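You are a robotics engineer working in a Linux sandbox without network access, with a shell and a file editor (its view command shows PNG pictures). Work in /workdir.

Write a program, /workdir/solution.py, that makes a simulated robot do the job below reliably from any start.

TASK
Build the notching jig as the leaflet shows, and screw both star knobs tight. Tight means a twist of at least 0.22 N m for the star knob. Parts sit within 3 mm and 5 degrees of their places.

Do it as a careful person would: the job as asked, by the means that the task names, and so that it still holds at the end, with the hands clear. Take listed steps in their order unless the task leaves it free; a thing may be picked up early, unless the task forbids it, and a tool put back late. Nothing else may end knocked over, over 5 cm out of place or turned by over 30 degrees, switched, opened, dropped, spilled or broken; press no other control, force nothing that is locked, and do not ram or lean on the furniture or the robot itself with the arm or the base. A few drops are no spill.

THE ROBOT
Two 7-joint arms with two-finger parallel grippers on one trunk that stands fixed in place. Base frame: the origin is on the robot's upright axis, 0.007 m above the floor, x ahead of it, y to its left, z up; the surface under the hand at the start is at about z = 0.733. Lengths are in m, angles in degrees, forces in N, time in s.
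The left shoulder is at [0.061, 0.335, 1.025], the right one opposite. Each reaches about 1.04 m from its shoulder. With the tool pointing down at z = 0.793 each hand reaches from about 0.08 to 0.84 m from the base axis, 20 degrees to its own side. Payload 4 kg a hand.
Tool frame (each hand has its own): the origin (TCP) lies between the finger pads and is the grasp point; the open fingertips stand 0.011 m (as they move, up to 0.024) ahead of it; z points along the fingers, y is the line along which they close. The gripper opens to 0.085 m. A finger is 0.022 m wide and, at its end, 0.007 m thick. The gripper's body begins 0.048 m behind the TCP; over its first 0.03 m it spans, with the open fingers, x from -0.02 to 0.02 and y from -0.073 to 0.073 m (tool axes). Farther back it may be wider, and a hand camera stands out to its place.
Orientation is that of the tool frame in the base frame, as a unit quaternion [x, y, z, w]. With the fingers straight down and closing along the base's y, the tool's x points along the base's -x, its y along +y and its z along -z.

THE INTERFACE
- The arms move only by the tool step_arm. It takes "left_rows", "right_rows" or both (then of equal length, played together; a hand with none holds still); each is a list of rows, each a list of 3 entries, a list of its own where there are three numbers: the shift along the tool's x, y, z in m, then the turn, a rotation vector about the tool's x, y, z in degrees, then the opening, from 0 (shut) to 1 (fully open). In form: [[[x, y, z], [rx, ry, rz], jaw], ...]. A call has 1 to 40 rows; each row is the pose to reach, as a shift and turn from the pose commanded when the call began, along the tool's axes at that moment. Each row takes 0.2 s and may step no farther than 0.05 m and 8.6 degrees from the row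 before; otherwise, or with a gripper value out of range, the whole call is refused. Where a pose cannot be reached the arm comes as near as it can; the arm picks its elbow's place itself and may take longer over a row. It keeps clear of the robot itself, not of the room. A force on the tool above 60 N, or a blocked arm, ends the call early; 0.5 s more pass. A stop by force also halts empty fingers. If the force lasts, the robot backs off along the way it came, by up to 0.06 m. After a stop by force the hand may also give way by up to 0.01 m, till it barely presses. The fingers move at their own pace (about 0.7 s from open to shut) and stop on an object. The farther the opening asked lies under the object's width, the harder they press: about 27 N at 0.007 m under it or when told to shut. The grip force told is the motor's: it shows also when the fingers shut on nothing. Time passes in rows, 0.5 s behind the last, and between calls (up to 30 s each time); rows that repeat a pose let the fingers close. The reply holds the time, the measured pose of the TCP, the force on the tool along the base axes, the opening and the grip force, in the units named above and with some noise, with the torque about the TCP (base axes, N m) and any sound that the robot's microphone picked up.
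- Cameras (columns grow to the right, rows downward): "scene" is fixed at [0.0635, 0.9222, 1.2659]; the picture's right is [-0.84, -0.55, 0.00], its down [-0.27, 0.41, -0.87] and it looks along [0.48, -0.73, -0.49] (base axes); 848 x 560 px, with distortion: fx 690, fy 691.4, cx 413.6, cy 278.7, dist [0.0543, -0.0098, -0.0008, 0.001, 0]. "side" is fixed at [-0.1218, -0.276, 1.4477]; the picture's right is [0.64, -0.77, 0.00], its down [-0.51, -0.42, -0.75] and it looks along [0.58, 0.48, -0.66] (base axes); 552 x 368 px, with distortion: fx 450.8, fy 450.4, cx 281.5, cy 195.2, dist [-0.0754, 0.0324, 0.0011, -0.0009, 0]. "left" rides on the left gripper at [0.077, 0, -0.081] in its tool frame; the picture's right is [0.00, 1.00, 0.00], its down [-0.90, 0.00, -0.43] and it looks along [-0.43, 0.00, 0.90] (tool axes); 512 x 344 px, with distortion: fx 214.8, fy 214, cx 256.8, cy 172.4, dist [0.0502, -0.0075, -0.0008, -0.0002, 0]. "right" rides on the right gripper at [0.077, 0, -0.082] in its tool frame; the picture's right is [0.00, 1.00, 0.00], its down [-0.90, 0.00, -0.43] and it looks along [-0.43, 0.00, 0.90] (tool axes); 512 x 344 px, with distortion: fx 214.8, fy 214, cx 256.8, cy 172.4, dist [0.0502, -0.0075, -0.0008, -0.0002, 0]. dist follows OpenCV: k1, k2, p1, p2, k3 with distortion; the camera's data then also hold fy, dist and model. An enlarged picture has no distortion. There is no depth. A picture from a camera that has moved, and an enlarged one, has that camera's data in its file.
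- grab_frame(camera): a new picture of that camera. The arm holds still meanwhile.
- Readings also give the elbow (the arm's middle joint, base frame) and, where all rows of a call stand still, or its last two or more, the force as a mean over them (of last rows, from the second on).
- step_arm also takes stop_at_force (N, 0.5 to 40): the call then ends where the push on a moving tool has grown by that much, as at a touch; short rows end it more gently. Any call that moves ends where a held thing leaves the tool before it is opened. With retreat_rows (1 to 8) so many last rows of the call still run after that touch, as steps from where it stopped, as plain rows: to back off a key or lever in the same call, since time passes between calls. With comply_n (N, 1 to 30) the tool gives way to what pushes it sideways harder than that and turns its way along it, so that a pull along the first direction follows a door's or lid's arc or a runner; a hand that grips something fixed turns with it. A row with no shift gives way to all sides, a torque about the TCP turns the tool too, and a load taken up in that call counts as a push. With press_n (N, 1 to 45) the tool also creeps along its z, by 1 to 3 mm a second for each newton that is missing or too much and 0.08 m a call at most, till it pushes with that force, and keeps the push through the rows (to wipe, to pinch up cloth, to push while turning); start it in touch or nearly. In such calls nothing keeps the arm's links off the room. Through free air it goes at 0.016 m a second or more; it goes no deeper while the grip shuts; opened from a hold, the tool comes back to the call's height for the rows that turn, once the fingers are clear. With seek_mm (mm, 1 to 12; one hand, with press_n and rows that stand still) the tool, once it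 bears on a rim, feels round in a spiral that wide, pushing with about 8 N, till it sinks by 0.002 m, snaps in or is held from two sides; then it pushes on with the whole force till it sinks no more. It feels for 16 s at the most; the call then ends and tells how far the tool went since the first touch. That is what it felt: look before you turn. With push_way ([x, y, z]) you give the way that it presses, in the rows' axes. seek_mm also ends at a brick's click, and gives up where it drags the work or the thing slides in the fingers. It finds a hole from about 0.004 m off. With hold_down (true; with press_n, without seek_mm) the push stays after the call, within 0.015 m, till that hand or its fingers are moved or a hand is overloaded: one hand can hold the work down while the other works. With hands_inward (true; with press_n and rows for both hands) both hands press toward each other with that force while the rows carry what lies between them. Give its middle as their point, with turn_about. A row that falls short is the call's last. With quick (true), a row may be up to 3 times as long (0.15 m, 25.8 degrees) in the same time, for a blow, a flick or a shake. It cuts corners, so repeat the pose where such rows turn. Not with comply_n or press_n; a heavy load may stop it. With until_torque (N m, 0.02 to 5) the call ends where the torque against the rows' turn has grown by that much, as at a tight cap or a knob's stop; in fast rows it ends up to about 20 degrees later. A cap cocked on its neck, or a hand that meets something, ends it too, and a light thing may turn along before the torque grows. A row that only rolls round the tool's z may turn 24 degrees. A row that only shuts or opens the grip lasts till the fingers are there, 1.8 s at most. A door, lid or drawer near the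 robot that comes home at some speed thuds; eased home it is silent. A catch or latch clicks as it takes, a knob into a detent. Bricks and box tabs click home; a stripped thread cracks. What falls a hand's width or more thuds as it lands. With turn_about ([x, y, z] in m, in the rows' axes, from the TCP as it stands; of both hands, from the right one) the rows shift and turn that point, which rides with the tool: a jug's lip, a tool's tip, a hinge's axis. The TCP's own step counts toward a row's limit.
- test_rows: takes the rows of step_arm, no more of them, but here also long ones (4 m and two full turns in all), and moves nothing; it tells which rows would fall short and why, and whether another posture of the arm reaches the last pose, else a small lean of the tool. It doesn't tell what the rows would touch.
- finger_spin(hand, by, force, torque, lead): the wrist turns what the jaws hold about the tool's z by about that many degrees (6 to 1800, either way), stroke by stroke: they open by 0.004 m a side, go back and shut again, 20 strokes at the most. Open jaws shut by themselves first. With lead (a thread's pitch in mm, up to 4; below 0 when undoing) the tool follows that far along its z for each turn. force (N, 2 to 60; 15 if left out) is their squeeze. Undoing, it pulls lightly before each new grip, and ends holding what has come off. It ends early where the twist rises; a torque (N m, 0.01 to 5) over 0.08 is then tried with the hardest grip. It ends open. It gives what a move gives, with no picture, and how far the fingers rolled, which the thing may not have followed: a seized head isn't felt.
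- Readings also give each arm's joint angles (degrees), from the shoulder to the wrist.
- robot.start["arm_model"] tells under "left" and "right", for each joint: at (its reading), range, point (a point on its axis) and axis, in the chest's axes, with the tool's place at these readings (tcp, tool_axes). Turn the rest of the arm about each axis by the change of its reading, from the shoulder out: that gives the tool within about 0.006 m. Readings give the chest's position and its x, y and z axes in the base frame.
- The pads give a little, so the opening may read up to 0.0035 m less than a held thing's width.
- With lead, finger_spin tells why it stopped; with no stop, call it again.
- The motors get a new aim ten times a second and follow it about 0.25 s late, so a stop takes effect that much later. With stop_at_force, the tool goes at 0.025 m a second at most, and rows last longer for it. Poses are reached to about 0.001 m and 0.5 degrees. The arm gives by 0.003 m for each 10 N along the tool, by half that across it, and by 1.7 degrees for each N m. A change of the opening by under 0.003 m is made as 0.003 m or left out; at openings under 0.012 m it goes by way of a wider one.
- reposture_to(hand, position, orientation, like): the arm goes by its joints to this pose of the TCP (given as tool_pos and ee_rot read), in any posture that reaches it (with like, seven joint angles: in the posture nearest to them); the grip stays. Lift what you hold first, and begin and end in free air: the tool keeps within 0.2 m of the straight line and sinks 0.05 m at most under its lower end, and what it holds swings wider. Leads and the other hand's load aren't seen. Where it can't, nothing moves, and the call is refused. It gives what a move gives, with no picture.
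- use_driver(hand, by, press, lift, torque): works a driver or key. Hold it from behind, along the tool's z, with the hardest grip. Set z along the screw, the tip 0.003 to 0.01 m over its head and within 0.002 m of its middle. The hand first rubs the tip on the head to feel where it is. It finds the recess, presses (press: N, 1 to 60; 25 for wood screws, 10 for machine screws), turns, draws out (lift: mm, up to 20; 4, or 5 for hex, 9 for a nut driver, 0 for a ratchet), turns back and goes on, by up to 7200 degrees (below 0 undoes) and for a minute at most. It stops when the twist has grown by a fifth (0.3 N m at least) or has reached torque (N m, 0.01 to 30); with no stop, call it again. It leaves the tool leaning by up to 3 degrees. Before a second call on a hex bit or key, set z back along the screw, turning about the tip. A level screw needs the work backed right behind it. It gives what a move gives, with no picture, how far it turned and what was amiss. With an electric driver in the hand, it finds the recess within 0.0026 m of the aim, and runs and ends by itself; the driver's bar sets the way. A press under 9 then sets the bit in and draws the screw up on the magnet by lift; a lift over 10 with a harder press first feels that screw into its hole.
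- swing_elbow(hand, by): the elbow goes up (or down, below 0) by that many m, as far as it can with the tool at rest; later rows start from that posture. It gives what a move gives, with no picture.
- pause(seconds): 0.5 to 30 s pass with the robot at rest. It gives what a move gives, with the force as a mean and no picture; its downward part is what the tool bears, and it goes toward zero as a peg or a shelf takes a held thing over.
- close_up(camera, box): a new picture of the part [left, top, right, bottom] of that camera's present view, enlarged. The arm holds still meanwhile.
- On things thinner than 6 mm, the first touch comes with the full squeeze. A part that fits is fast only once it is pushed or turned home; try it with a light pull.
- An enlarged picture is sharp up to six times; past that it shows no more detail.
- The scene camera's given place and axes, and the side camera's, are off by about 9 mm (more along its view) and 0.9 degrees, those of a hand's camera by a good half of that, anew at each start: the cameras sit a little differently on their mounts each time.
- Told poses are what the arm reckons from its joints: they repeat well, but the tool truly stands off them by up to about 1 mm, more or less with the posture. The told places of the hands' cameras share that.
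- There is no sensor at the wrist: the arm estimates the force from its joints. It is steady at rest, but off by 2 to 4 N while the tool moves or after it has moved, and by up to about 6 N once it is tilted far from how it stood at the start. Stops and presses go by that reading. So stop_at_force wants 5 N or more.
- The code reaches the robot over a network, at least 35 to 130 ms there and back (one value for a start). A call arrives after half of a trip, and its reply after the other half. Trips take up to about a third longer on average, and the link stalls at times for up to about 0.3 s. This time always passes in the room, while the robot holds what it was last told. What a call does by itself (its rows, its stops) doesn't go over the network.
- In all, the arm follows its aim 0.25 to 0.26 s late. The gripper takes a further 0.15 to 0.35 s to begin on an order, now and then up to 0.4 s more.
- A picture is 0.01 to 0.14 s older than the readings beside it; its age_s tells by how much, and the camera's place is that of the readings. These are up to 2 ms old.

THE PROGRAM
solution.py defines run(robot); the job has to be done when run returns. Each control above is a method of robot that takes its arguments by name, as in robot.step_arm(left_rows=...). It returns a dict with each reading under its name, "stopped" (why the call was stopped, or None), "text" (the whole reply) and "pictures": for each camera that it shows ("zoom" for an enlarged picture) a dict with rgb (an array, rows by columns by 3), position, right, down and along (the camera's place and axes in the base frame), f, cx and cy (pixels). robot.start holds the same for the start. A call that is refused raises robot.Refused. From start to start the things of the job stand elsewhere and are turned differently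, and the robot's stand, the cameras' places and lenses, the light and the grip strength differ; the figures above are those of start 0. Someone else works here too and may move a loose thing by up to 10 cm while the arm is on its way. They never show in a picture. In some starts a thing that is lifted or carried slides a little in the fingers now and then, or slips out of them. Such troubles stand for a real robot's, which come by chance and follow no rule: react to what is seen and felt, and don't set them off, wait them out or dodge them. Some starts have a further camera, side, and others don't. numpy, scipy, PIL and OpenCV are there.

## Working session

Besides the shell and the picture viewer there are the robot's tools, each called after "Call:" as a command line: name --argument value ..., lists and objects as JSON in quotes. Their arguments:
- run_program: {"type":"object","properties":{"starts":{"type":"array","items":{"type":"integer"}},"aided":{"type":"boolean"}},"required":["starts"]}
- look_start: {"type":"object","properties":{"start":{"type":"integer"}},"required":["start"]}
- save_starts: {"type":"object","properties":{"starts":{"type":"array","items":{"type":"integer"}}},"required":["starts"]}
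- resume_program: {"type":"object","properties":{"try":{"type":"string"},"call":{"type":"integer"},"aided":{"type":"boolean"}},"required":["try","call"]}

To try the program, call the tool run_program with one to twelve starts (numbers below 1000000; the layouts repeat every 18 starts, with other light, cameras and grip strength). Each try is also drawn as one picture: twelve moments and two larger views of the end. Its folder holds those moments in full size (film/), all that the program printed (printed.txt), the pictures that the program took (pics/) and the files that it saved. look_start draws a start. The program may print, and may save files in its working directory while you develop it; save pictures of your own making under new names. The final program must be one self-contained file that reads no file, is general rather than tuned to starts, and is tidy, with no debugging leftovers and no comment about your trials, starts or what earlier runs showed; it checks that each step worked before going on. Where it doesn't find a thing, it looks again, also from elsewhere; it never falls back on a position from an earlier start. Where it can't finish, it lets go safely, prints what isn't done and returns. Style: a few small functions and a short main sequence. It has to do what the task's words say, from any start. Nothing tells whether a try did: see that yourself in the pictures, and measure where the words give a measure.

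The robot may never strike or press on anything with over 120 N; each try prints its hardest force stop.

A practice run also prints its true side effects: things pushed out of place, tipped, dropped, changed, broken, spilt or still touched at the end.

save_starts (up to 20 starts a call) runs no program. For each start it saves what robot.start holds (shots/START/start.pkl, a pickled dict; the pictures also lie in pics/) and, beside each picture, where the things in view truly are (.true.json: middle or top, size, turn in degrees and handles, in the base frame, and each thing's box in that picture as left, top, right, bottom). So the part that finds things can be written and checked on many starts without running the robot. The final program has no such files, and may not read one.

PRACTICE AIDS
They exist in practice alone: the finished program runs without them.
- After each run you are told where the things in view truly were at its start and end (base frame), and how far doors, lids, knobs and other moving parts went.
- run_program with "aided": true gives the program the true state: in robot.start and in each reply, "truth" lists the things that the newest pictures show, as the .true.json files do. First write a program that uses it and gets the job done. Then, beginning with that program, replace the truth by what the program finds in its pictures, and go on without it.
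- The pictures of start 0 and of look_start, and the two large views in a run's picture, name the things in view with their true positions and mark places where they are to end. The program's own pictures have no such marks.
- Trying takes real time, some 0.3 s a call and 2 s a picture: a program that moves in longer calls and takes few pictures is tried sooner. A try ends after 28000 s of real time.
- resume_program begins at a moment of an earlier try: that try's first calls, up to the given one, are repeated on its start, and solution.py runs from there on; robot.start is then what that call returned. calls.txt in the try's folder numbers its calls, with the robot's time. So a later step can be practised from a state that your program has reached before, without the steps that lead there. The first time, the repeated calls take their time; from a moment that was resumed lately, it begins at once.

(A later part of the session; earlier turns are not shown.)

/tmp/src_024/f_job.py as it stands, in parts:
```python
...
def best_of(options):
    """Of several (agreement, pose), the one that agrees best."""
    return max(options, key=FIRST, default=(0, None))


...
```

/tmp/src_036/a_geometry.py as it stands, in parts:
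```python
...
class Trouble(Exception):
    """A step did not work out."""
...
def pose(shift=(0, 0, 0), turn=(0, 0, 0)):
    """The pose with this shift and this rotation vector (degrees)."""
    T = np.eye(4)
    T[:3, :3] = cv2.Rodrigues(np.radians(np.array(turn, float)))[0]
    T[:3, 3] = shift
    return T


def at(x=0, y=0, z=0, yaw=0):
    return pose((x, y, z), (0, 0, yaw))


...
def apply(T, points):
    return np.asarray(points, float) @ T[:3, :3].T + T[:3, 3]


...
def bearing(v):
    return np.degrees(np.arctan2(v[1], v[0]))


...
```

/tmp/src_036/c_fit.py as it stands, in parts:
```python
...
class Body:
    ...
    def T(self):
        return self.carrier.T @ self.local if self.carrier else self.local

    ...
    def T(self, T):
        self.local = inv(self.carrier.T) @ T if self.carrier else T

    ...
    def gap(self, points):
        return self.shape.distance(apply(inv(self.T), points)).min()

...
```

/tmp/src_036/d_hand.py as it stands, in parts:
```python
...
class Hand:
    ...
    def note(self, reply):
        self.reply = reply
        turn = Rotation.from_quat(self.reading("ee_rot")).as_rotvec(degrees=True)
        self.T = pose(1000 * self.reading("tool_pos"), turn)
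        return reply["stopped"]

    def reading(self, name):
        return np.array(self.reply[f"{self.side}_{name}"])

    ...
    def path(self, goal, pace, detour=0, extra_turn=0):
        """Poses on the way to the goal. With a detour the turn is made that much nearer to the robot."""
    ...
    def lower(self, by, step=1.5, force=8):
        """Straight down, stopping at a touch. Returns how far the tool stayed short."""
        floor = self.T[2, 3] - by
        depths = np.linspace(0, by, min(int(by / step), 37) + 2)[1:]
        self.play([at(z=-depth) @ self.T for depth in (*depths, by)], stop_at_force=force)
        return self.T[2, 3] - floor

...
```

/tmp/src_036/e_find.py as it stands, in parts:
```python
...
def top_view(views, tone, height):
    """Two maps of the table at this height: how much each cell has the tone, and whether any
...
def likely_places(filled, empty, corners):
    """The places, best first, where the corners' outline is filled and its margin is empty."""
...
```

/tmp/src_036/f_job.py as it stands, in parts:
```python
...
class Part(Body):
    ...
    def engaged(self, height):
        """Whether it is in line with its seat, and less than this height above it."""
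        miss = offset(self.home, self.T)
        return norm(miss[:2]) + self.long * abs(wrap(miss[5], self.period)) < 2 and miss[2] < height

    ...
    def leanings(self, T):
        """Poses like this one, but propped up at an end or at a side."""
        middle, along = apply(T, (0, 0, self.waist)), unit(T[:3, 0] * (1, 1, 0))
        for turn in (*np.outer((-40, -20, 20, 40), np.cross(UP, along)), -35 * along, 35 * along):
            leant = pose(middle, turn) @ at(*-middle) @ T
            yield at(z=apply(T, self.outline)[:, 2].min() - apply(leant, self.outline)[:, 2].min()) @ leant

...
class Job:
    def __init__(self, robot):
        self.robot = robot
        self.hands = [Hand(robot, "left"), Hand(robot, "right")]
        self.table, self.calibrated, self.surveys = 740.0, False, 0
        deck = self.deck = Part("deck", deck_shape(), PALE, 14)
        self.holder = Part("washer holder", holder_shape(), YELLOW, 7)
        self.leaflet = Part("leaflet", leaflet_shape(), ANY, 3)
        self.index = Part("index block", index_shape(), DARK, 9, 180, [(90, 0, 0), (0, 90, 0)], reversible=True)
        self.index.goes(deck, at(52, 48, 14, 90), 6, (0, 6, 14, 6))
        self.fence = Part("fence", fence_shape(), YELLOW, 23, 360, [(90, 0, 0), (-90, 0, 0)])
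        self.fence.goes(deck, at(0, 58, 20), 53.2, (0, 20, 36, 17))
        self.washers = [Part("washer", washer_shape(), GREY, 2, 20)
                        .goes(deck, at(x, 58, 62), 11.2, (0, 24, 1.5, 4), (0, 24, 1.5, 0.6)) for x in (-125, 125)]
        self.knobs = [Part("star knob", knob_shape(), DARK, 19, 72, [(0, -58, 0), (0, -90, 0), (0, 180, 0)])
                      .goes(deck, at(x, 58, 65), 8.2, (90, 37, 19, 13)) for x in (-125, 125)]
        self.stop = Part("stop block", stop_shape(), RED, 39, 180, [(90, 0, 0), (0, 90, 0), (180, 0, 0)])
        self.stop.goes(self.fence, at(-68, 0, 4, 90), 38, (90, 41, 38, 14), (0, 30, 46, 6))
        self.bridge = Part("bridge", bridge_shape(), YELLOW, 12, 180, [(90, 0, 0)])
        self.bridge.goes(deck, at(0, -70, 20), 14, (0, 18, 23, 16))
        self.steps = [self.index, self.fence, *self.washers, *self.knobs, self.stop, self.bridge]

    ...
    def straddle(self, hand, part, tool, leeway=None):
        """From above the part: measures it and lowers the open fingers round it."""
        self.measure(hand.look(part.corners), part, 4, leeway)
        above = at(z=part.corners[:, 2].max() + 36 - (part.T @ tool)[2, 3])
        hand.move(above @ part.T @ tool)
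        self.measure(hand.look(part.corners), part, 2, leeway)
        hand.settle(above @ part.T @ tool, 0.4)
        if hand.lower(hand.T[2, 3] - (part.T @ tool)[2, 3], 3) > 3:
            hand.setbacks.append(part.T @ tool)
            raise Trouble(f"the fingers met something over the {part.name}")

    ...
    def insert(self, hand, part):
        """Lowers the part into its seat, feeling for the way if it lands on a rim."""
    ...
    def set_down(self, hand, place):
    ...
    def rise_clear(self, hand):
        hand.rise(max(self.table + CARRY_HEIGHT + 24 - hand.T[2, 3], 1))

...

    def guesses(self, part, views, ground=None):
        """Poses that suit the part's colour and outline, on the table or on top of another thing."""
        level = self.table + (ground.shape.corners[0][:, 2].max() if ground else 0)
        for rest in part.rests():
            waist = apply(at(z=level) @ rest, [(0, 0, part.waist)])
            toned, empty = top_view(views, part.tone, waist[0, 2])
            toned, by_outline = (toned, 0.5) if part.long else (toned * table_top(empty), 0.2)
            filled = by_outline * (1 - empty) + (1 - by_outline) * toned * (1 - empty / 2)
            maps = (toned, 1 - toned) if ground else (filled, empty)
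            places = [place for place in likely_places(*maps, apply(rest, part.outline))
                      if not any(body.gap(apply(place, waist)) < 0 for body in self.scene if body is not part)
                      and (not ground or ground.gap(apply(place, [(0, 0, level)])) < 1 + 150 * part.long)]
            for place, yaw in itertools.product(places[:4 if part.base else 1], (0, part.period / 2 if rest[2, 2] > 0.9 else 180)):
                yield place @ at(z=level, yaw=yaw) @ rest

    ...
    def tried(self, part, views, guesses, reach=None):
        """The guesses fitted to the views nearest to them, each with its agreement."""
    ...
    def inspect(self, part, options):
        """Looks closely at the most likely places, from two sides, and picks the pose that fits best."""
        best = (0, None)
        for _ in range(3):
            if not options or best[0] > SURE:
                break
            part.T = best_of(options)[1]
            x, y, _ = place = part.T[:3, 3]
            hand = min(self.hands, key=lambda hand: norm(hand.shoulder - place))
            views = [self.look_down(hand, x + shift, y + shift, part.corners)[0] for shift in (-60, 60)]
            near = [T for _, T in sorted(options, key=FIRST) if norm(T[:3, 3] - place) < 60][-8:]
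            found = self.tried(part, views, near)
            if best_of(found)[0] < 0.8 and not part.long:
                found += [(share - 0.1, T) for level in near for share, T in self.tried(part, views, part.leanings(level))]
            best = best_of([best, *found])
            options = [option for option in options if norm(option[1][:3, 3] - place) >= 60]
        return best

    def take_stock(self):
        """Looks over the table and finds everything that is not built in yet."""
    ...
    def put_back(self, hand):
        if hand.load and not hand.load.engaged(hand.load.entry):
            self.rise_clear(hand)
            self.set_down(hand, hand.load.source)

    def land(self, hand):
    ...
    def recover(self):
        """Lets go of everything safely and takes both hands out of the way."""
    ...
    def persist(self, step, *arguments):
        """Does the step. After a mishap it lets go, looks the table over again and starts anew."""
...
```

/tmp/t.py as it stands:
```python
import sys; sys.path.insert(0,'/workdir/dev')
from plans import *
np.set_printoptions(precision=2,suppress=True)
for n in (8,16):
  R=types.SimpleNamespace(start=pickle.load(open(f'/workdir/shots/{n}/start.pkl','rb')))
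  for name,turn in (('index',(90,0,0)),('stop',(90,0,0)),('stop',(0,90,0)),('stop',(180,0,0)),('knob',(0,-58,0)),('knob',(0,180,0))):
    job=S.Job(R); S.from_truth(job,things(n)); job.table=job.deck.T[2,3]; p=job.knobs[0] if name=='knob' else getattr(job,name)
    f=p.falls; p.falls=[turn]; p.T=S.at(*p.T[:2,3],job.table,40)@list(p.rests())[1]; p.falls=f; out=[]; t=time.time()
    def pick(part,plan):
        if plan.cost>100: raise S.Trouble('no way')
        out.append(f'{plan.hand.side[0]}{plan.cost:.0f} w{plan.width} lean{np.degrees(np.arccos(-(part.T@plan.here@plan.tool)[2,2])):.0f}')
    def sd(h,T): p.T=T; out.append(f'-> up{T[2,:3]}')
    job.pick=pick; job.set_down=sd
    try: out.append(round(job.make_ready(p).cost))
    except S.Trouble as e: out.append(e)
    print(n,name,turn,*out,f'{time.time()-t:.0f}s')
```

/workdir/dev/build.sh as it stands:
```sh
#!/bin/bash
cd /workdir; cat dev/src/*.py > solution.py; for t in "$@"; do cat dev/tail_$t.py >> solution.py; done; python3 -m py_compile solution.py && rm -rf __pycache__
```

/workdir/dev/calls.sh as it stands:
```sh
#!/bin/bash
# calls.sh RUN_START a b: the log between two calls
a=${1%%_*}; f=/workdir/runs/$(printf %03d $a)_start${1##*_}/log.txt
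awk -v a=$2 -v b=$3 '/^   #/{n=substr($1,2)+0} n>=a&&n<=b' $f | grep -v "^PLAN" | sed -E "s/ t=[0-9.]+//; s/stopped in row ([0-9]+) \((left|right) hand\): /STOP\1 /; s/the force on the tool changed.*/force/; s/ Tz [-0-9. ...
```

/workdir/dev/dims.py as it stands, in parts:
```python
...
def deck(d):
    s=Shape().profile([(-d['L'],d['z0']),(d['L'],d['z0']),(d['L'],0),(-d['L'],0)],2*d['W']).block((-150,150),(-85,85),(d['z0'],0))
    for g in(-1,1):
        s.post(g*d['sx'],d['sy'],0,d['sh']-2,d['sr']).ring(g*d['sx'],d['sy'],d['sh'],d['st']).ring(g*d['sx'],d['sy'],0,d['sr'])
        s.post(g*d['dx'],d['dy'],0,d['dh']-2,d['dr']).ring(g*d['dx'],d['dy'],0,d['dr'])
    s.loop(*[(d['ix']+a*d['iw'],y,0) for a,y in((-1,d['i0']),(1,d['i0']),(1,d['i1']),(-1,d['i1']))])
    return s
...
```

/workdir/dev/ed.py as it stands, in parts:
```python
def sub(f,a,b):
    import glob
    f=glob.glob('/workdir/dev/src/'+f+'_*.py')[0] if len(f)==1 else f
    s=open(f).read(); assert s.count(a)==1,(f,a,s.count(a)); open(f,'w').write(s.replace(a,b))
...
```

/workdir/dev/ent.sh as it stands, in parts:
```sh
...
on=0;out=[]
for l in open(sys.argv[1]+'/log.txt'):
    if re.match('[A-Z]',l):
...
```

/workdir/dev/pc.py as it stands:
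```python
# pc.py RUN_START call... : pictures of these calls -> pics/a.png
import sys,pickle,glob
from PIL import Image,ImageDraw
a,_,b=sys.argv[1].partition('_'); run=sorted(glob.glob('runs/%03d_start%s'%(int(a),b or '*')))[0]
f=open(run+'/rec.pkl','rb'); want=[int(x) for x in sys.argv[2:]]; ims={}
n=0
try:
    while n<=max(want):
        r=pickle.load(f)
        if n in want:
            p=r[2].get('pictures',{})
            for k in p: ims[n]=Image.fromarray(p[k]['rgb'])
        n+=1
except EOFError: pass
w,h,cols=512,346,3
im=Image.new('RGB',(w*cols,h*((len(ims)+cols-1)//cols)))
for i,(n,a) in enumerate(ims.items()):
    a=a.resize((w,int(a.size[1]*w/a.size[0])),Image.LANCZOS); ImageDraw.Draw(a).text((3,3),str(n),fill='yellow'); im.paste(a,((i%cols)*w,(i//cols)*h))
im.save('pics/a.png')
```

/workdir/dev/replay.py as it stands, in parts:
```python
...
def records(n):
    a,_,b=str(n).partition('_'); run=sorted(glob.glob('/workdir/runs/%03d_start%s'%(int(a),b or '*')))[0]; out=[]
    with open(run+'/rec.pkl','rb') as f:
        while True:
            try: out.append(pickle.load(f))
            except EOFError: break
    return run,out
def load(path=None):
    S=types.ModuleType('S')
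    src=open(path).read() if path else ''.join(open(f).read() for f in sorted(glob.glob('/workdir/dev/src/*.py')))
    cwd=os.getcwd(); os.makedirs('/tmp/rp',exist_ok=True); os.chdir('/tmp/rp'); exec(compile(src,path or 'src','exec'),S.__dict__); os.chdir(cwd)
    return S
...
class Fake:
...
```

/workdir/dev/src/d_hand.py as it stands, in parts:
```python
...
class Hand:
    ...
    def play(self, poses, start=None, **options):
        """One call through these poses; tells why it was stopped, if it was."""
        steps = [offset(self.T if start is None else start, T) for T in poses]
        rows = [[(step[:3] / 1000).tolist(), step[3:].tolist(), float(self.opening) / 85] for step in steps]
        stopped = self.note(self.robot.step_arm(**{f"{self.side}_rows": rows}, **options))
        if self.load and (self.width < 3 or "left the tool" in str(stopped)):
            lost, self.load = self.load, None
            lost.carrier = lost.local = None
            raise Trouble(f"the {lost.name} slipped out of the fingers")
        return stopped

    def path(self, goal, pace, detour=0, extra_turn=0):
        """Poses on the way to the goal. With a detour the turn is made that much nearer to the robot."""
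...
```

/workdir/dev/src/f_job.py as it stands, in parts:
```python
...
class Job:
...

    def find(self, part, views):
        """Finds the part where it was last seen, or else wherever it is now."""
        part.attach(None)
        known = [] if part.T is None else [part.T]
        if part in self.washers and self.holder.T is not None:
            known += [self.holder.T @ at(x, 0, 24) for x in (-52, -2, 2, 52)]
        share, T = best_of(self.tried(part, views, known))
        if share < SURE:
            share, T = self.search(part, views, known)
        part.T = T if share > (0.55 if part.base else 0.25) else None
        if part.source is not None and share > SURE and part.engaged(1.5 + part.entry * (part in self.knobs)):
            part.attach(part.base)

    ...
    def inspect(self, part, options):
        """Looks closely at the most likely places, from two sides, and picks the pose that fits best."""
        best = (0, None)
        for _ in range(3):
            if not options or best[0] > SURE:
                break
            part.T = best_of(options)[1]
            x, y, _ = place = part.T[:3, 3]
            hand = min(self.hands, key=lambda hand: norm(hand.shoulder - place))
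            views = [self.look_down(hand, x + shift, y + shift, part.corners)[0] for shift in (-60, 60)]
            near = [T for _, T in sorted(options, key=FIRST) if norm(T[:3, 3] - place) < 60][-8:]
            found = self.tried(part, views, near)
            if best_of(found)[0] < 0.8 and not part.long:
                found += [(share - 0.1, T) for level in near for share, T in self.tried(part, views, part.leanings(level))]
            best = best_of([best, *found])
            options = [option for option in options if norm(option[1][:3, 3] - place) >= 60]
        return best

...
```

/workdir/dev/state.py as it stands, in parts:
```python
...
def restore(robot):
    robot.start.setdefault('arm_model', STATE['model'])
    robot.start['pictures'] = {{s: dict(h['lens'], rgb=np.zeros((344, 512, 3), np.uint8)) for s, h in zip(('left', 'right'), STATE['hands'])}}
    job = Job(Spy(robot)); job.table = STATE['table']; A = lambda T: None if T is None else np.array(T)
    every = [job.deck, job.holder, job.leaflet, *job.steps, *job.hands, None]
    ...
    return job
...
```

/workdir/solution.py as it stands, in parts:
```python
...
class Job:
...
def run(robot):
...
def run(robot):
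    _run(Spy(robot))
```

```bash
cd /workdir && cat dev/ed.py && cat > /tmp/e.py <<'E'
import sys; sys.path.insert(0,'dev')
from ed import *
sub('d','''        stopped = self.note(self.robot.step_arm(**{f"{self.side}_rows": rows}, **options))
''','''        squeeze = self.reading("grip_force")
        stopped = self.note(self.robot.step_arm(**{f"{self.side}_rows": rows}, **options))
''')
sub('d','''            raise Trouble(f"the {lost.name} slipped out of the fingers")
''','''            raise Trouble(f"the {lost.name} slipped out of the fingers")
        if self.load and self.reading("grip_force") < 0.8 * squeeze:
            raise Trouble(f"the {self.load.name} has slid off the pads")
''')
sub('f','''        if hand.load and not hand.load.engaged(hand.load.entry):
            self.rise_clear(hand)
            self.set_down(hand, hand.load.source)
''','''        """Puts what is held where it came from; a washer goes on the deck."""
        part = hand.load
        if part and not part.engaged(part.entry):
            self.rise_clear(hand)
            on_deck = at(*apply(self.deck.T, (15, -15, 20)), bearing(part.T[:, 0]))
            self.set_down(hand, on_deck if part in self.washers else part.source)
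''')
sub('f','''(0, 24, 1.5, 4), (0, 24, 1.5, 0.6))''','''(0, 24, 1.5, 2.7), (0, 24, 1.5, 0.6))''')
sub('f','''        if hand.lower(hand.T[2, 3] - (part.T @ tool)[2, 3], 3) > 3:
''','''        overreach = 1.3 * (part in self.washers)
        if hand.lower(hand.T[2, 3] - (part.T @ tool)[2, 3] + overreach, 3) > 3:
''')
sub('f','''            places = [place for place in likely_places(*maps, apply(rest, part.outline))
                      if not any(body.gap(apply(place, waist)) < 0 for body in self.scene if body is not part)
                      and (not ground''','''            places = [place for place in likely_places(*maps, apply(rest, part.outline))
                      if self.vacant(part, place @ at(z=level) @ rest)
                      and (not ground''')
sub('f','''            waist = apply(at(z=level) @ rest, [(0, 0, part.waist)])
            toned, empty = top_view(views, part.tone, waist[0, 2])
''','''            toned, empty = top_view(views, part.tone, level + apply(rest, (0, 0, part.waist))[2])
''')
sub('f','''    def guesses(self, part, views, ground=None):
''','''    def vacant(self, part, T):
        """Whether the part's middle is outside all other things at this pose."""
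        return all(body.gap(apply(T, [(0, 0, part.waist)])) >= 0 for body in self.scene if body is not part)

    def guesses(self, part, views, ground=None):
''')
sub('f','''                found += [(share - 0.1, T) for level in near for share, T in self.tried(part, views, part.leanings(level))]
            best = best_of([best, *found])
''','''                leaning = self.tried(part, views, [T for level in near for T in part.leanings(level)])
                found += [(share - 0.1, T) for share, T in leaning if self.vacant(part, T)]
            best = best_of([best, *found])
''')
E
python3 /tmp/e.py; sed -n '/def guesses/,/def slants/p' dev/src/f_job.py; grep -n "def likely_places" -A22 dev/src/e_find.py
```

```text
def sub(f,a,b):
    import glob
    f=glob.glob('/workdir/dev/src/'+f+'_*.py')[0] if len(f)==1 else f
    s=open(f).read(); assert s.count(a)==1,(f,a,s.count(a)); open(f,'w').write(s.replace(a,b))
def cut(f,a,b,new):
    import glob
    f=glob.glob('/workdir/dev/src/'+f+'_*.py')[0]; s=open(f).read(); i=s.index(a); j=s.index(b,i); open(f,'w').write(s[:i]+new+s[j:])
    def guesses(self, part, views, ground=None):
        """Poses that suit the part's colour and outline, on the table or on top of another thing."""
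        level = self.table + (ground.shape.corners[0][:, 2].max() if ground else 0)
        for rest in part.rests():
            toned, empty = top_view(views, part.tone, level + apply(rest, (0, 0, part.waist))[2])
            toned, by_outline = (toned, 0.5) if part.long else (toned * table_top(empty), 0.2)
            filled = by_outline * (1 - empty) + (1 - by_outline) * toned * (1 - empty / 2)
            maps = (toned, 1 - toned) if ground else (filled, empty)
            places = [place for place in likely_places(*maps, apply(rest, part.outline))
                      if self.vacant(part, place @ at(z=level) @ rest)
                      and (not ground or ground.gap(apply(place, [(0, 0, level)])) < 1 + 150 * part.long)]
            for place, yaw in itertools.product(places[:4 if part.base else 1], (0, part.period / 2 if rest[2, 2] > 0.9 else 180)):
                yield place @ at(z=level, yaw=yaw) @ rest

    def slants(self, part, views):
28:def likely_places(filled, empty, corners):
29-    """The places, best first, where the corners' outline is filled and its margin is empty."""
30-    radius = norm(corners[:, :2], axis=1).max()
31-    half = int(radius / CELL) + 6
32-    yaws, scores = np.arange(0, 180, 3 if radius > 100 else 10), []
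33-    for yaw in yaws:
34-        inside = np.zeros((2 * half + 1,) * 2)
35-        outline = apply(at(yaw=yaw), corners)[:, 1::-1] / CELL + half
36-        cv2.fillConvexPoly(inside, cv2.convexHull((16 * outline).astype(np.int32)), 1, shift=4)
37-        margin = cv2.dilate(inside, cv2.getStructuringElement(cv2.MORPH_ELLIPSE, (11, 11))) - inside
38-        scores.append(cv2.filter2D(filled, -1, inside / inside.sum()) ** 2 * cv2.filter2D(empty, -1, margin / margin.sum()))
39-    best, turned = np.max(scores, axis=0), yaws[np.argmax(scores, axis=0)]
40-    peaks = (best >= cv2.dilate(best, np.ones((9, 9)))) & (best > 0.05)
41-    found = sorted(zip(best[peaks], GRID[peaks], turned[peaks]), key=FIRST, reverse=True)
42-    return [at(x, y, yaw=yaw) for _, (x, y), yaw in found[:100]]
43-
44-
45-def likely_bars(points):
46-    """The middles and directions, as poses, of the two bars that hold the most of these points."""
47-    points = np.random.default_rng(0).permutation(points)[:2000]
48-    for _ in range(2):
49-        if len(points) > 20:
50-            ways = unit(points - np.roll(points, 1, axis=0))
```

```bash
cd /workdir && grep -c "^INSPECT" runs/02[6-9]*/log.txt runs/03[0-2]*/log.txt runs/037*/log.txt | tr '\n' ' ' | sed 's/runs\///g; s/\/log.txt//g'; cat dev/replay.py; cat > /tmp/t2.py <<'E'
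import sys; sys.path.insert(0,'/workdir/dev')
from replay import *
np.set_printoptions(precision=2,suppress=True,linewidth=200)
for n in sys.argv[1:]:
    os.chdir('/workdir'); run,recs=records(n); S=load(run+'/solution.py'); R=Fake(recs); os.chdir('/tmp/rp')
    tr=S.Job.tried
    def tried(self,part,views,guesses,reach=None):
        o=tr(self,part,views,guesses,reach)
        if len(views)==2 and not reach and o:
            keep=part.T
            new=[(np.mean([S.best_of(tr(self,part,[v],[T],1.5))[0] for v in views]),q,T) for q,T in o]
            part.T=keep
            a,q,T=max(new,key=S.FIRST)
            if a>0.4: print(n,part.name,'%.2f (old %.2f, best old %.2f)'%(a,q,S.best_of(o)[0]),T[:3,3].round(),T[2,:3],flush=True)
        return o
    S.Job.tried=tried
    try: S.run(R)
    except Done: pass
E
(python3 /tmp/t2.py 37_52 > /tmp/o1.txt 2>&1 & python3 /tmp/t2.py 37_36 37_43 > /tmp/o2.txt 2>&1; wait); cat /tmp/o1.txt /tmp/o2.txt | cut -c1-120 | head -70
```

```text
026_start18:3 026_start22:6 026_start26:5 027_start18:9 027_start26:19 028_start18:16 028_start21:17 028_start26:7 029_start18:10 029_start21:9 029_start26:11 030_start18:6 030_start21:5 030_start26:6 031_start14:8 031_start21:5 031_start26:6 032_start28:4 032_start30:1 032_start32:1 032_start33:2 032_start34:9 032_start35:1 032_start38:1 032_start39:3 032_start41:1 032_start42:3 037_start36:2 037_start37:1 037_start40:1 037_start43:2 037_start44:1 037_start45:1 037_start46:4 037_start47:1 037_start49:1 037_start52:3 037_start57:1 037_start59:1 """Replays a recorded run offline with that run's own solution.py, and captures the state at each fit."""
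import pickle, glob, os, sys, types, copy, numpy as np
def records(n):
    a,_,b=str(n).partition('_'); run=sorted(glob.glob('/workdir/runs/%03d_start%s'%(int(a),b or '*')))[0]; out=[]
    with open(run+'/rec.pkl','rb') as f:
        while True:
            try: out.append(pickle.load(f))
            except EOFError: break
    return run,out
def load(path=None):
    S=types.ModuleType('S')
    src=open(path).read() if path else ''.join(open(f).read() for f in sorted(glob.glob('/workdir/dev/src/*.py')))
    cwd=os.getcwd(); os.makedirs('/tmp/rp',exist_ok=True); os.chdir('/tmp/rp'); exec(compile(src,path or 'src','exec'),S.__dict__); os.chdir(cwd)
    return S
class Done(BaseException): pass
class Fake:
    class Refused(Exception): pass
    def __init__(s,recs): s.recs=recs; s.start=recs[0][2]; s.i=0
    def __getattr__(s,name):
        def call(**kw):
            s.i+=1
            if s.i>=len(s.recs): raise Done()
            assert s.recs[s.i][0]==name,(s.i,name,s.recs[s.i][0])
            return s.recs[s.i][2]
        return call
def fits(n,upto=None):
    run,recs=records(n); recs=recs[:upto]; S=load(run+'/solution.py'); R=Fake(recs); out=[]; f=S.fit
    def g(views,parts,free,reach,scene=(),**k):
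        bodies={*parts,*scene,*free,*[v.stance for v in views],*[v.mount for v in views]}
        e=dict(call=R.i,views=list(views),parts=parts,free=free,reach=reach,scene=scene,before={b:b.T for b in bodies})
        e['q']=f(views,parts,free,reach,scene,**k); e['after']={b:b.T for b in bodies}; out.append(e); return e['q']
    S.fit=g; cwd=os.getcwd(); os.chdir('/tmp/rp')
    try: S.run(R)
    except Done: pass
    os.chdir(cwd)
    return S,recs,out
def restore(e,k='before'):
    for b,T in e[k].items(): b.carrier=None; b.T=T
37_52 fence 0.88 (old 0.91, best old 0.91) [774. 378. 742.] [-0. -0.  1.]
SLID fence 27; -0.5 SLID star knob 2; TW 0.68; TW 0.68; @ 500 Trouble: the stop block slipped out of the fingers
37_52 stop block 0.81 (old 0.51, best old 0.52) [397.  49. 790.] [-0.  0. -1.]
@ 531 Trouble: the stop block was not found
37_52 stop block 0.83 (old 0.58, best old 0.59) [398.  49. 790.] [ 0.  0. -1.]
SLID stop block 4; 0.6 The jig is built and both star knobs are tight.
37_36 fence 0.95 (old 0.93, best old 0.93) [497. 425. 748.] [ 0. -0.  1.]
SLID index block 2; 1.5 3.2 1.9 -0.3 SLID washer 4; @ 218 Trouble: the deck is not where it was expected
37_36 washer 0.61 (old 0.57, best old 0.67) [412. 161. 760.] [-0.33  0.09  0.94]
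37_36 washer 0.46 (old 0.32, best old 0.51) [420. 203. 763.] [ 0.02 -0.47  0.88]
37_36 washer 0.60 (old 0.69, best old 0.69) [411. 159. 759.] [-0.31  0.1   0.95]
@ 252 Trouble: there is no way to handle the washer
@ 270 Trouble: there is no way to handle the washer
@ 288 Trouble: there is no way to handle the washer
@ 306 Trouble: there is no way to handle the washer
@ 324 Trouble: there is no way to handle the washer
Stopped at the washer: it did not work in 6 attempts. Not done: washer, star knob, star knob, stop block, bridge
37_43 fence 0.94 (old 0.95, best old 0.95) [434. 364. 746.] [ 0. -0.  1.]
@ 89 Trouble: the fence slipped out of the fingers
37_43 fence 0.94 (old 0.95, best old 0.95) [436. 367. 746.] [-0. -0.  1.]
0.4 TW 0.6; TW 0.59; SLID stop block 2; 0.3 The jig is built and both star knobs are tight.
```

```bash
cd /workdir && cat > /tmp/e.py <<'E'
import sys; sys.path.insert(0,'dev')
from ed import *
sub('f','''            found = self.tried(part, views, near)
''','''            found = self.tried_closely(part, views, near)
''')
sub('f','''leaning = self.tried(part, views, [T for''','''leaning = self.tried_closely(part, views, [T for''')
sub('f','''    def find(self, part, views):
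''','''    def tried_closely(self, part, views, guesses):
        """Likewise, but rated view by view: close-ups are finer than the arm's place is known."""
        return [(np.mean([best_of(self.tried(part, [view], [T], 1.5))[0] for view in views]), T)
                for _, T in self.tried(part, views, guesses)]

    def find(self, part, views):
''')
E
python3 /tmp/e.py; cat > dev/tail_x.py <<'E'
ATTEMPTS = 9
DROPS={'washer':3}; SPAN=(0.1,0.9); TILT=0; SEED=1; SKIP=('index block','star knob','stop block','bridge')
E
dev/build.sh log
```

```text
(no output)
```

Call:
run_program --starts '[36]' --aided true

```text
start 36: the program ran to its end; ended at 1052 s after 553 calls; force stops 0; side effects: none; picture: runs/038_start36/film.png
truly, at the start (base frame, m): jig deck middle [0.354, 0.213, 0.785], turned 75.0 degrees; low bridge middle [0.515, 0.539, 0.767], turned -180.0 degrees; dark index block middle [0.508, 0.151, 0.757], turned -172.0 degrees; notched fence middle [0.496, 0.426, 0.779], turned 6.0 degrees; stop block middle [0.562, 0.303, 0.772], turned -140.0 degrees; washer middle [0.553, -0.045, 0.774], turned -109.0 degrees; washer middle [0.535, -0.096, 0.774], turned -109.0 degrees; star knob middle [0.372, -0.166, 0.761], turned -116.0 degrees; star knob middle [0.555, 0.103, 0.761], turned -34.0 degrees; washer holder middle [0.536, -0.094, 0.763], turned -109.0 degrees; dark wedge middle [0.394, 0.671, 0.792], turned -96.0 degrees; dark wedge middle [0.4, 0.731, 0.792], turned -96.0 degrees; wedge holder middle [0.397, 0.701, 0.763], turned -96.0 degrees; leaflet middle [0.778, 0.223, 0.881], turned -92.0 degrees
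truly, at the end (base frame, m): jig deck middle [0.356, 0.215, 0.785], turned 74.0 degrees; low bridge middle [0.423, 0.195, 0.787], turned 74.0 degrees; dark index block middle [0.324, 0.278, 0.771], turned 74.0 degrees; notched fence middle [0.3, 0.23, 0.799], turned 74.0 degrees; stop block middle [0.282, 0.165, 0.796], turned 164.0 degrees; washer middle [0.266, 0.11, 0.812], turned -84.0 degrees; washer middle [0.334, 0.35, 0.812], turned 0.0 degrees; star knob middle [0.335, 0.351, 0.826], turned 11.0 degrees; star knob middle [0.268, 0.11, 0.826], turned 13.0 degrees; dark wedge middle [0.394, 0.671, 0.792], turned -96.0 degrees; dark wedge middle [0.4, 0.731, 0.792], turned -96.0 degrees; wedge holder middle [0.397, 0.701, 0.763], turned -96.0 degrees
SLID fence 4; -0.1 @ 173 Trouble: the star knob is not where it was expected
TW 0.39; TW 0.46; 0.1 The jig is built and both star knobs are tight.
```

```bash
cd /workdir && python3 dev/state.py 37_36 198 >/dev/null && cat > dev/tail_r.py <<'E'
def run(robot):
    job = restore(robot); job.calibrated = True
    job.recover(); job.take_stock()
    job.persist(job.mount, job.washers[1]); print('OK')
E
dev/build.sh log state r; sed -n 197,200p runs/037_start36/calls.txt | cut -c1-150
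```

```text
197 362.8 s step_arm
198 366.8 s step_arm
199 367.9 s step_arm
200 368.0 s close_up
```

Call:
resume_program --try "037_start36" --call 198 --aided true

```text
start 36: the program ran to its end; ended at 457 s after 54 calls; force stops 0; side effects: none; picture: runs/039_start36/film.png
truly, at the start (base frame, m): jig deck middle [0.354, 0.213, 0.785], turned 75.0 degrees; low bridge middle [0.515, 0.539, 0.767], turned -180.0 degrees; dark index block middle [0.508, 0.151, 0.757], turned -172.0 degrees; notched fence middle [0.496, 0.426, 0.779], turned 6.0 degrees; stop block middle [0.562, 0.303, 0.772], turned -140.0 degrees; washer middle [0.553, -0.045, 0.774], turned -109.0 degrees; washer middle [0.535, -0.096, 0.774], turned -109.0 degrees; star knob middle [0.372, -0.166, 0.761], turned -116.0 degrees; star knob middle [0.555, 0.103, 0.761], turned -34.0 degrees; washer holder middle [0.536, -0.094, 0.763], turned -109.0 degrees; dark wedge middle [0.394, 0.671, 0.792], turned -96.0 degrees; dark wedge middle [0.4, 0.731, 0.792], turned -96.0 degrees; wedge holder middle [0.397, 0.701, 0.763], turned -96.0 degrees; leaflet middle [0.778, 0.223, 0.881], turned -92.0 degrees
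truly, at the end (base frame, m): jig deck middle [0.354, 0.213, 0.785], turned 75.0 degrees; low bridge middle [0.515, 0.539, 0.767], turned -180.0 degrees; dark index block middle [0.32, 0.276, 0.771], turned 75.0 degrees; notched fence middle [0.298, 0.228, 0.799], turned 75.0 degrees; stop block middle [0.562, 0.303, 0.772], turned -140.0 degrees; washer middle [0.266, 0.107, 0.812], turned -66.0 degrees; washer middle [0.329, 0.349, 0.812], turned 93.0 degrees; star knob middle [0.372, -0.166, 0.761], turned -116.0 degrees; star knob middle [0.555, 0.103, 0.761], turned -34.0 degrees; dark wedge middle [0.394, 0.671, 0.792], turned -96.0 degrees; wedge holder middle [0.397, 0.701, 0.763], turned -96.0 degrees; dark wedge middle [0.4, 0.731, 0.792], turned -96.0 degrees
SLID washer 4; OK
```

```bash
cd /workdir && dev/calls.sh 39_36 0 54 150 | grep -v "q \[.*w 85\|w 85" | sed 's/ q \[.*//' | head -64; dev/build.sh log drop x
```

```text
RECOVER [] call 0
 #1 step l 4r [0. -0.02 -2.4] [-0. 0. -0.] -> [341.5 323.2 880.1] F [0.0, -1.1, -0.2] w 23.2 16.4
SET_DOWN [left] call 1
 #2 step l 6r [-80.62 65.32 2.57] [-0.3 0.2 -0.] -> [372.7 223.8 877.2] F [-0.2, -1.2, -0.6] w 22.7 15.9
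 held washer 0.4
 SLID washer [-0.01 0. 4.5 0. 0. 0.]
 #4 step l 5r [-0.18 -0.33 62.55] [0.1 -0.2 -0.] -> [372. 224.3 814.] F [-0.4, -1.7, -0.6] w 22.7 15.9
 #5 step l 12r [-0.13 -0.02 30.1] [0. 0. 0.] {stop_at_force: 8} -> [372.1 224.3 789.3] F [-0.6, -0.6, 0.5] w 22.7 15.9
 #6 step l 3r [-0. 0. 0.] [0. 0. -0.] -> [373.6 223.7 791.3] F [-0.1, -1.2, 5.7] w 33.5 0.5
 #7 step l 9r [0.07 0.04 -40.] [0. -0. -0.] -> [372.2 224.2 828.9] F [-0.1, -1.7, -1.5] w 33.3 0.0
 #8 step l 10r [0.14 -0.03 -51.4] [-0. -0. 0.] -> [372.1 224.5 880.7] F [-0.4, -1.5, -0.3] w 33.3 0.1
 #9 step l 3r [-0. -0. 0.] [-0. -0. 0.] -> [372.1 224.5 880.7] F [-0.4, -1.5, -0.3] w 43.2 0.0
 #10 step l 9r [0.11 -0.02 -40.] [-0. -0. 0.] -> [372.1 223.9 921.] F [-0.2, -2.1, -1.4] w 43.2 0.1
 #11 step l 4r [0. -0. -1.] [-0. -0. 0.] -> [372. 223.9 921.8] F [-0.4, -1.9, -1.6] w 43.2 0.2
 #12 step l 13r [240.84 -142.11 -137.46] [-0.1 -0.1 38.1] -> [329.2 499.7 1060.] F [0.9, -1.3, -1.3] w 43.2 0.1
TAKE_STOCK [] call 12
SURVEY [] call 12
 #13 step l 8r [89.4 -52.19 20.44] [-6.2 5. -39.6] -> [380.4 590.2 1039.7] F [-0.2, -1.1, 0.2] w 84.8 0.0
 #15 step l 9r [-17.82 301.49 37.8] [-0.1 -0.1 -0.2] -> [659.9 468.4 1040.4] F [-0.7, -1.4, 0.4] w 84.8 0.2
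 #17 step l 9r [-207.07 -219.39 -37.61] [-0.2 0.1 -0.1] -> [379.6 349.8 1039.6] F [-1.1, -0.6, 0.1] w 84.8 0.0
 #19 step l 9r [-17.55 301.66 38.25] [-0. 0.2 -0.] -> [660.5 229.9 1041.7] F [0.0, -0.5, -0.2] w 84.8 0.1
 #21 repo l -> [330. 500.2 1060.] F [-0.3, -0.5, -0.6] w 84.8 0.0
 #22 step r 8r [-40.09 -173.31 21.03] [6.1 5. 39.8] -> [379.7 -330.1 1040.5] F [-0.8, -1.9, 1.6] w 84.8 0.1
 #24 step r 9r [-8.64 -298.42 41.16] [-0.3 0. -0.1] -> [660.1 -219.2 1038.8] F [-1.1, -2.8, 1.3] w 84.8 0.0
 #26 step r 9r [-197.4 223.26 -39.11] [0.1 0.1 -0.] -> [380.4 -111.3 1039.] F [-0.2, -1.2, 2.9] w 84.8 0.1
 #28 step r 8r [-2.27 -253.8 32.88] [-0.1 0. 0.] -> [620. -21.8 1039.1] F [1.4, -1.3, 0.5] w 84.8 0.0
 tried leaflet 1 0.63[778. 221. 749.][-0. -0. 1.]
SEARCH [leaflet] call 29
 tried leaflet 3 0.63[778. 221. 749.][-0. -0. 1.] 0.59[778. 221. 748.][-0. -0. 1.]
 tried washer 5 0.90[373. 224. 768.][-0. 0. 1.] 0.52[553. -45. 772.][-0. -0. 1.]
MOUNT [washer] call 29
 plan 6.83 left [-0. 0. -24.58 0. 0. 0.] 0.0
PICK [washer] call 29
 #30 repo r -> [330.2 -499.9 1059.9] F [-0.5, -3.1, 0.2] w 84.8 0.0
 #31 step l 14r [-101.27 259.23 180.28] [0.3 0.1 55.6] -> [371.5 224.6 880.1] F [1.2, -2.1, -0.7] w 36.5 0.0
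 fit [washer] 1 r4 q=0.90 [0.89 0.9 0.04 -0. -0.01 5.35] @ [371.85 224.03 768.28] 160.06
 #33 step l 5r [0.38 0.58 72.6] [-0.3 0.1 -5.6] -> [371.3 224.6 806.6] F [-0.3, -1.4, -0.2] w 36.5 0.1
 fit [washer] 1 r2 q=0.96 [0.08 -0.3 0.14 0. -0.02 -5.87] @ [371.88 224.34 768.42] 154.19
 #35 step l 3r [0.17 -0.14 -0.85] [0.1 -0.1 5.6] -> [372. 224.6 807.9] F [-0.2, 0.5, -0.3] w 36.5 0.0
 #36 step l 7r [-0.04 -0.02 16.2] [-0. -0. -0.] {stop_at_force: 8} -> [372.1 224.5 791.4] F [0.4, -0.1, 0.7] w 36.0 0.1
 #37 step l 3r [-0. 0. 0.] [-0. -0. -0.] -> [372.3 224.6 792.1] F [0.9, 0.5, 1.9] w 23.5 25.8
 fit [washer] 1 r2 q=0.98 [-0.12 -0.1 0.04 0. -0.01 0.02] @ [372.03 224.38 768.45] 154.43
 #39 step l 12r [0.12 -0.03 -87.97] [0. -0. -0.] -> [372.2 224.1 880.1] F [1.0, -1.3, -0.2] w 23.5 25.3
PRESENT [left, washer] call 39
 #40 step l 16r [-92.57 -94.41 -0.16] [0.4 0.1 -100.9] -> [329.7 349.4 879.6] F [-0.6, -1.5, -0.1] w 23.5 25.8
 #41 step l 1r [0. -0. 0.] [0. -0. -0.] -> [329.7 349.5 879.7] F [-0.7, -1.4, 0.0] w 23.5 25.7
 held washer 0.9
 fit [deck] 2 r6 q=0.96 [-0.61 -0.12 -0.04 0.01 0.03 0.08] @ [353.97 212.97 748.16] 75.48
 #45 step l 3r [-1.54 0. 29.64] [-0.2 -0.1 -0.3] -> [329. 348.5 850.4] F [0.4, -1.8, -0.3] w 23.5 26.0
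 held washer 0.92
 fit [deck] 2 r2 q=0.96 [-0.16 0.1 -0.07 0.02 0.04 0.01] @ [353.83 212.84 748.09] 75.49
INSERT [left, washer] call 48
 #49 step l 11r [-0.08 0.07 14.8] [0. -0. -0.] {stop_at_force: 8} -> [329.3 348.3 835.8] F [0.2, -1.5, -0.9] w 23.5 25.6
 #50 step l 3r [0. -0. 0.] [-0. -0. -0.] -> [329.3 348.3 835.8] F [0.2, -1.5, -0.8] w 33.5 0.1
 #51 step l 9r [0.26 -0.2 -40.] [-0. -0. -0.] -> [328.8 348.5 875.8] F [-0.2, -0.9, -1.0] w 33.5 0.1
CHECK_SEAT [left, washer] call 51
 fit [deck] 2 r4 q=0.91 [0.07 -0.15 -0.05 -0.05 0.01 0.01] @ [354. 212.86 748.03] 75.51
 fit [washer] 2 r2 q=0.93 [0.1 0.07 0.07 0. -0.01 5.03] @ [329.22 348.25 810.2] -99.46
 #54 step l 5r [0.03 -0.01 -4.83] [-0. -0. -0.] -> [329. 348.3 880.3] F [-0.4, -1.3, -1.2] w 33.5 0.0
```

```bash
cd /workdir && cat > dev/tail_x.py <<'E'
ATTEMPTS = 6
DROPS={'washer':2, 'star knob':2}; SPAN=(0.1,0.9); TILT=0; SEED=1; SKIP=('index block','stop block','bridge')
E
dev/build.sh log drop x
```

```text
(no output)
```

Call:
run_program --starts '[19,22,26,29]' --aided true

```text
start 19: the program ran to its end; ended at 1042 s after 486 calls; force stops 0; side effects: none; picture: runs/040_start19/film.png
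truly, at the start (base frame, m): jig deck middle [0.45, 0.132, 0.77], turned -179.0 degrees; low bridge middle [0.5, 0.368, 0.753], turned -11.0 degrees; dark index block middle [0.343, -0.231, 0.743], turned 113.0 degrees; notched fence middle [0.45, 0.288, 0.765], turned -9.0 degrees; stop block middle [0.541, 0.001, 0.758], turned 167.0 degrees; washer middle [0.637, -0.132, 0.759], turned -121.0 degrees; washer middle [0.609, -0.178, 0.759], turned -121.0 degrees; star knob middle [0.342, -0.078, 0.746], turned 60.0 degrees; star knob middle [0.468, -0.044, 0.746], turned -131.0 degrees; washer holder middle [0.61, -0.176, 0.748], turned -121.0 degrees
truly, at the end (base frame, m): jig deck middle [0.446, 0.132, 0.77], turned -179.0 degrees; low bridge middle [0.5, 0.368, 0.753], turned -11.0 degrees; dark index block middle [0.343, -0.231, 0.743], turned 113.0 degrees; notched fence middle [0.447, 0.074, 0.785], turned -179.0 degrees; stop block middle [0.54, -0.022, 0.758], turned -175.0 degrees; washer middle [0.637, -0.132, 0.759], turned -121.0 degrees; washer middle [0.572, 0.076, 0.797], turned -83.0 degrees; star knob middle [0.342, -0.078, 0.746], turned 60.0 degrees; star knob middle [0.572, 0.077, 0.818], turned 110.0 degrees; leaflet middle [0.828, 0.007, 0.866], turned -99.0 degrees; washer holder middle [0.61, -0.176, 0.748], turned -121.0 degrees; dark wedge middle [0.399, 0.551, 0.778], turned -91.0 degrees; wedge holder middle [0.4, 0.581, 0.749], turned -91.0 degrees
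0.6 OK fence
@ 111 Trouble: DROP
@ 178 Trouble: DROP
@ 218 Trouble: the washer slipped out of the fingers
OK washer
@ 299 Trouble: DROP
@ 367 Trouble: DROP
OK star knob

start 22: the program ran to its end; ended at 2142 s after 867 calls; force stops 0; side effects: none; picture: runs/040_start22/film.png
truly, at the start (base frame, m): jig deck middle [0.475, 0.055, 0.783], turned -90.0 degrees; low bridge middle [0.607, 0.413, 0.766], turned 175.0 degrees; dark index block middle [0.424, -0.177, 0.756], turned -87.0 degrees; notched fence middle [0.506, 0.258, 0.778], turned 179.0 degrees; stop block middle [0.333, -0.029, 0.771], turned -69.0 degrees; washer middle [0.507, -0.187, 0.772], turned -92.0 degrees; washer middle [0.505, -0.241, 0.772], turned -92.0 degrees; star knob middle [0.336, -0.239, 0.759], turned -128.0 degrees; star knob middle [0.619, -0.332, 0.759], turned 76.0 degrees; washer holder middle [0.505, -0.239, 0.761], turned -92.0 degrees; leaflet middle [0.775, -0.057, 0.88], turned -74.0 degrees
truly, at the end (base frame, m): jig deck middle [0.475, 0.055, 0.783], turned -90.0 degrees; low bridge middle [0.607, 0.413, 0.766], turned 175.0 degrees; dark index block middle [0.421, -0.19, 0.75], turned -95.0 degrees; notched fence middle [0.533, 0.055, 0.798], turned -90.0 degrees; stop block middle [0.333, -0.029, 0.771], turned -69.0 degrees; washer middle [0.533, 0.18, 0.81], turned -85.0 degrees; washer middle [0.505, -0.241, 0.772], turned -92.0 degrees; star knob middle [0.342, -0.094, 0.759], turned 0.0 degrees; star knob middle [0.619, -0.332, 0.759], turned 76.0 degrees; dark wedge middle [0.38, 0.515, 0.791], turned -90.0 degrees; dark wedge middle [0.38, 0.575, 0.791], turned -90.0 degrees; wedge holder middle [0.38, 0.545, 0.762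], turned -90.0 degrees; washer holder middle [0.505, -0.239, 0.761], turned -92.0 degrees
1.2 OK fence
@ 91 Trouble: DROP
@ 138 Trouble: DROP
OK washer
@ 206 Trouble: DROP
@ 256 Trouble: DROP
@ 422 Trouble: the star knob cannot be brought to its place
@ 570 Trouble: the star knob cannot be brought to its place
@ 718 Trouble: the star knob cannot be brought to its place
@ 866 Trouble: the star knob cannot be brought to its place
FAILED star knob

start 26: the program ran to its end; ended at 1237 s after 519 calls; force stops 0; side effects: none; picture: runs/040_start26/film.png
truly, at the start (base frame, m): jig deck middle [0.425, 0.105, 0.785], turned -174.0 degrees; low bridge middle [0.502, 0.452, 0.767], turned -12.0 degrees; dark index block middle [0.375, -0.027, 0.757], turned 69.0 degrees; notched fence middle [0.485, 0.278, 0.779], turned -9.0 degrees; stop block middle [0.393, -0.237, 0.772], turned 125.0 degrees; washer middle [0.511, -0.084, 0.774], turned -53.0 degrees; washer middle [0.544, -0.127, 0.774], turned -53.0 degrees; star knob middle [0.393, -0.126, 0.761], turned 143.0 degrees; star knob middle [0.556, -0.255, 0.761], turned -62.0 degrees; washer holder middle [0.543, -0.126, 0.763], turned -53.0 degrees; leaflet middle [0.828, 0.201, 0.881], turned -85.0 degrees
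truly, at the end (base frame, m): jig deck middle [0.425, 0.105, 0.785], turned -174.0 degrees; low bridge middle [0.502, 0.452, 0.767], turned -12.0 degrees; dark index block middle [0.375, -0.027, 0.757], turned 69.0 degrees; notched fence middle [0.43, 0.047, 0.799], turned -174.0 degrees; stop block middle [0.393, -0.237, 0.772], turned 125.0 degrees; washer middle [0.554, 0.059, 0.812], turned -28.0 degrees; washer middle [0.544, -0.127, 0.774], turned -53.0 degrees; star knob middle [0.393, -0.126, 0.761], turned 143.0 degrees; star knob middle [0.63, 0.096, 0.761], turned -74.0 degrees; dark wedge middle [0.326, 0.582, 0.792], turned -84.0 degrees; dark wedge middle [0.32, 0.641, 0.792], turned -84.0 degrees; wedge holder middle [0.323, 0.611, 0.763], turned -84.0 degrees
SLID fence 7; 0.2 OK fence
@ 99 Trouble: DROP
@ 142 Trouble: DROP
OK washer
@ 220 Trouble: DROP
@ 255 Trouble: the star knob was not found
@ 286 Trouble: the star knob was not found
@ 317 Trouble: the star knob was not found
@ 348 Trouble: the star knob was not found
@ 518 Trouble: the star knob cannot be brought to its place
FAILED star knob

start 29: the program ran to its end; ended at 1469 s after 622 calls; force stops 0; side effects: none; picture: runs/040_start29/film.png
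truly, at the start (base frame, m): jig deck middle [0.408, 0.181, 0.772], turned 94.0 degrees; low bridge middle [0.37, 0.462, 0.755], turned -176.0 degrees; dark index block middle [0.368, -0.059, 0.745], turned 9.0 degrees; notched fence middle [0.353, 0.363, 0.767], turned 7.0 degrees; stop block middle [0.566, 0.273, 0.76], turned -142.0 degrees; washer middle [0.55, -0.052, 0.761], turned -92.0 degrees; washer middle [0.549, -0.106, 0.761], turned -92.0 degrees; star knob middle [0.425, -0.067, 0.748], turned 72.0 degrees; star knob middle [0.292, 0.003, 0.748], turned -163.0 degrees; leaflet middle [0.735, 0.142, 0.869], turned -84.0 degrees; washer holder middle [0.549, -0.104, 0.75], turned -92.0 degrees; dark wedge middle [0.281, 0.622, 0.78], turned -85.0 degrees
truly, at the end (base frame, m): jig deck middle [0.408, 0.182, 0.772], turned 94.0 degrees; low bridge middle [0.37, 0.462, 0.755], turned -176.0 degrees; dark index block middle [0.368, -0.059, 0.745], turned 9.0 degrees; notched fence middle [0.35, 0.178, 0.787], turned 94.0 degrees; stop block middle [0.566, 0.273, 0.76], turned -142.0 degrees; washer middle [0.551, -0.052, 0.761], turned -92.0 degrees; washer middle [0.36, 0.053, 0.799], turned -12.0 degrees; star knob middle [0.361, 0.054, 0.82], turned 21.0 degrees; star knob middle [0.292, 0.003, 0.748], turned -163.0 degrees; washer holder middle [0.549, -0.104, 0.75], turned -92.0 degrees; dark wedge middle [0.281, 0.622, 0.78], turned -85.0 degrees; dark wedge middle [0.276, 0.681, 0.78], turned -85.0 degrees; wedge holder middle [0.278, 0.652, 0.751], turned -85.0 degrees; leaflet middle [0.735, 0.142, 0.869], turned -84.0 degrees
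0.7 OK fence
@ 94 Trouble: DROP
@ 160 Trouble: the washer slipped out of the fingers
@ 211 Trouble: DROP
OK washer
@ 285 Trouble: DROP
SLID star knob 3; @ 443 Trouble: DROP
@ 478 Trouble: the star knob was not found
@ 509 Trouble: the star knob was not found
@ 540 Trouble: the star knob was not found
SLID star knob 21; OK star knob
```

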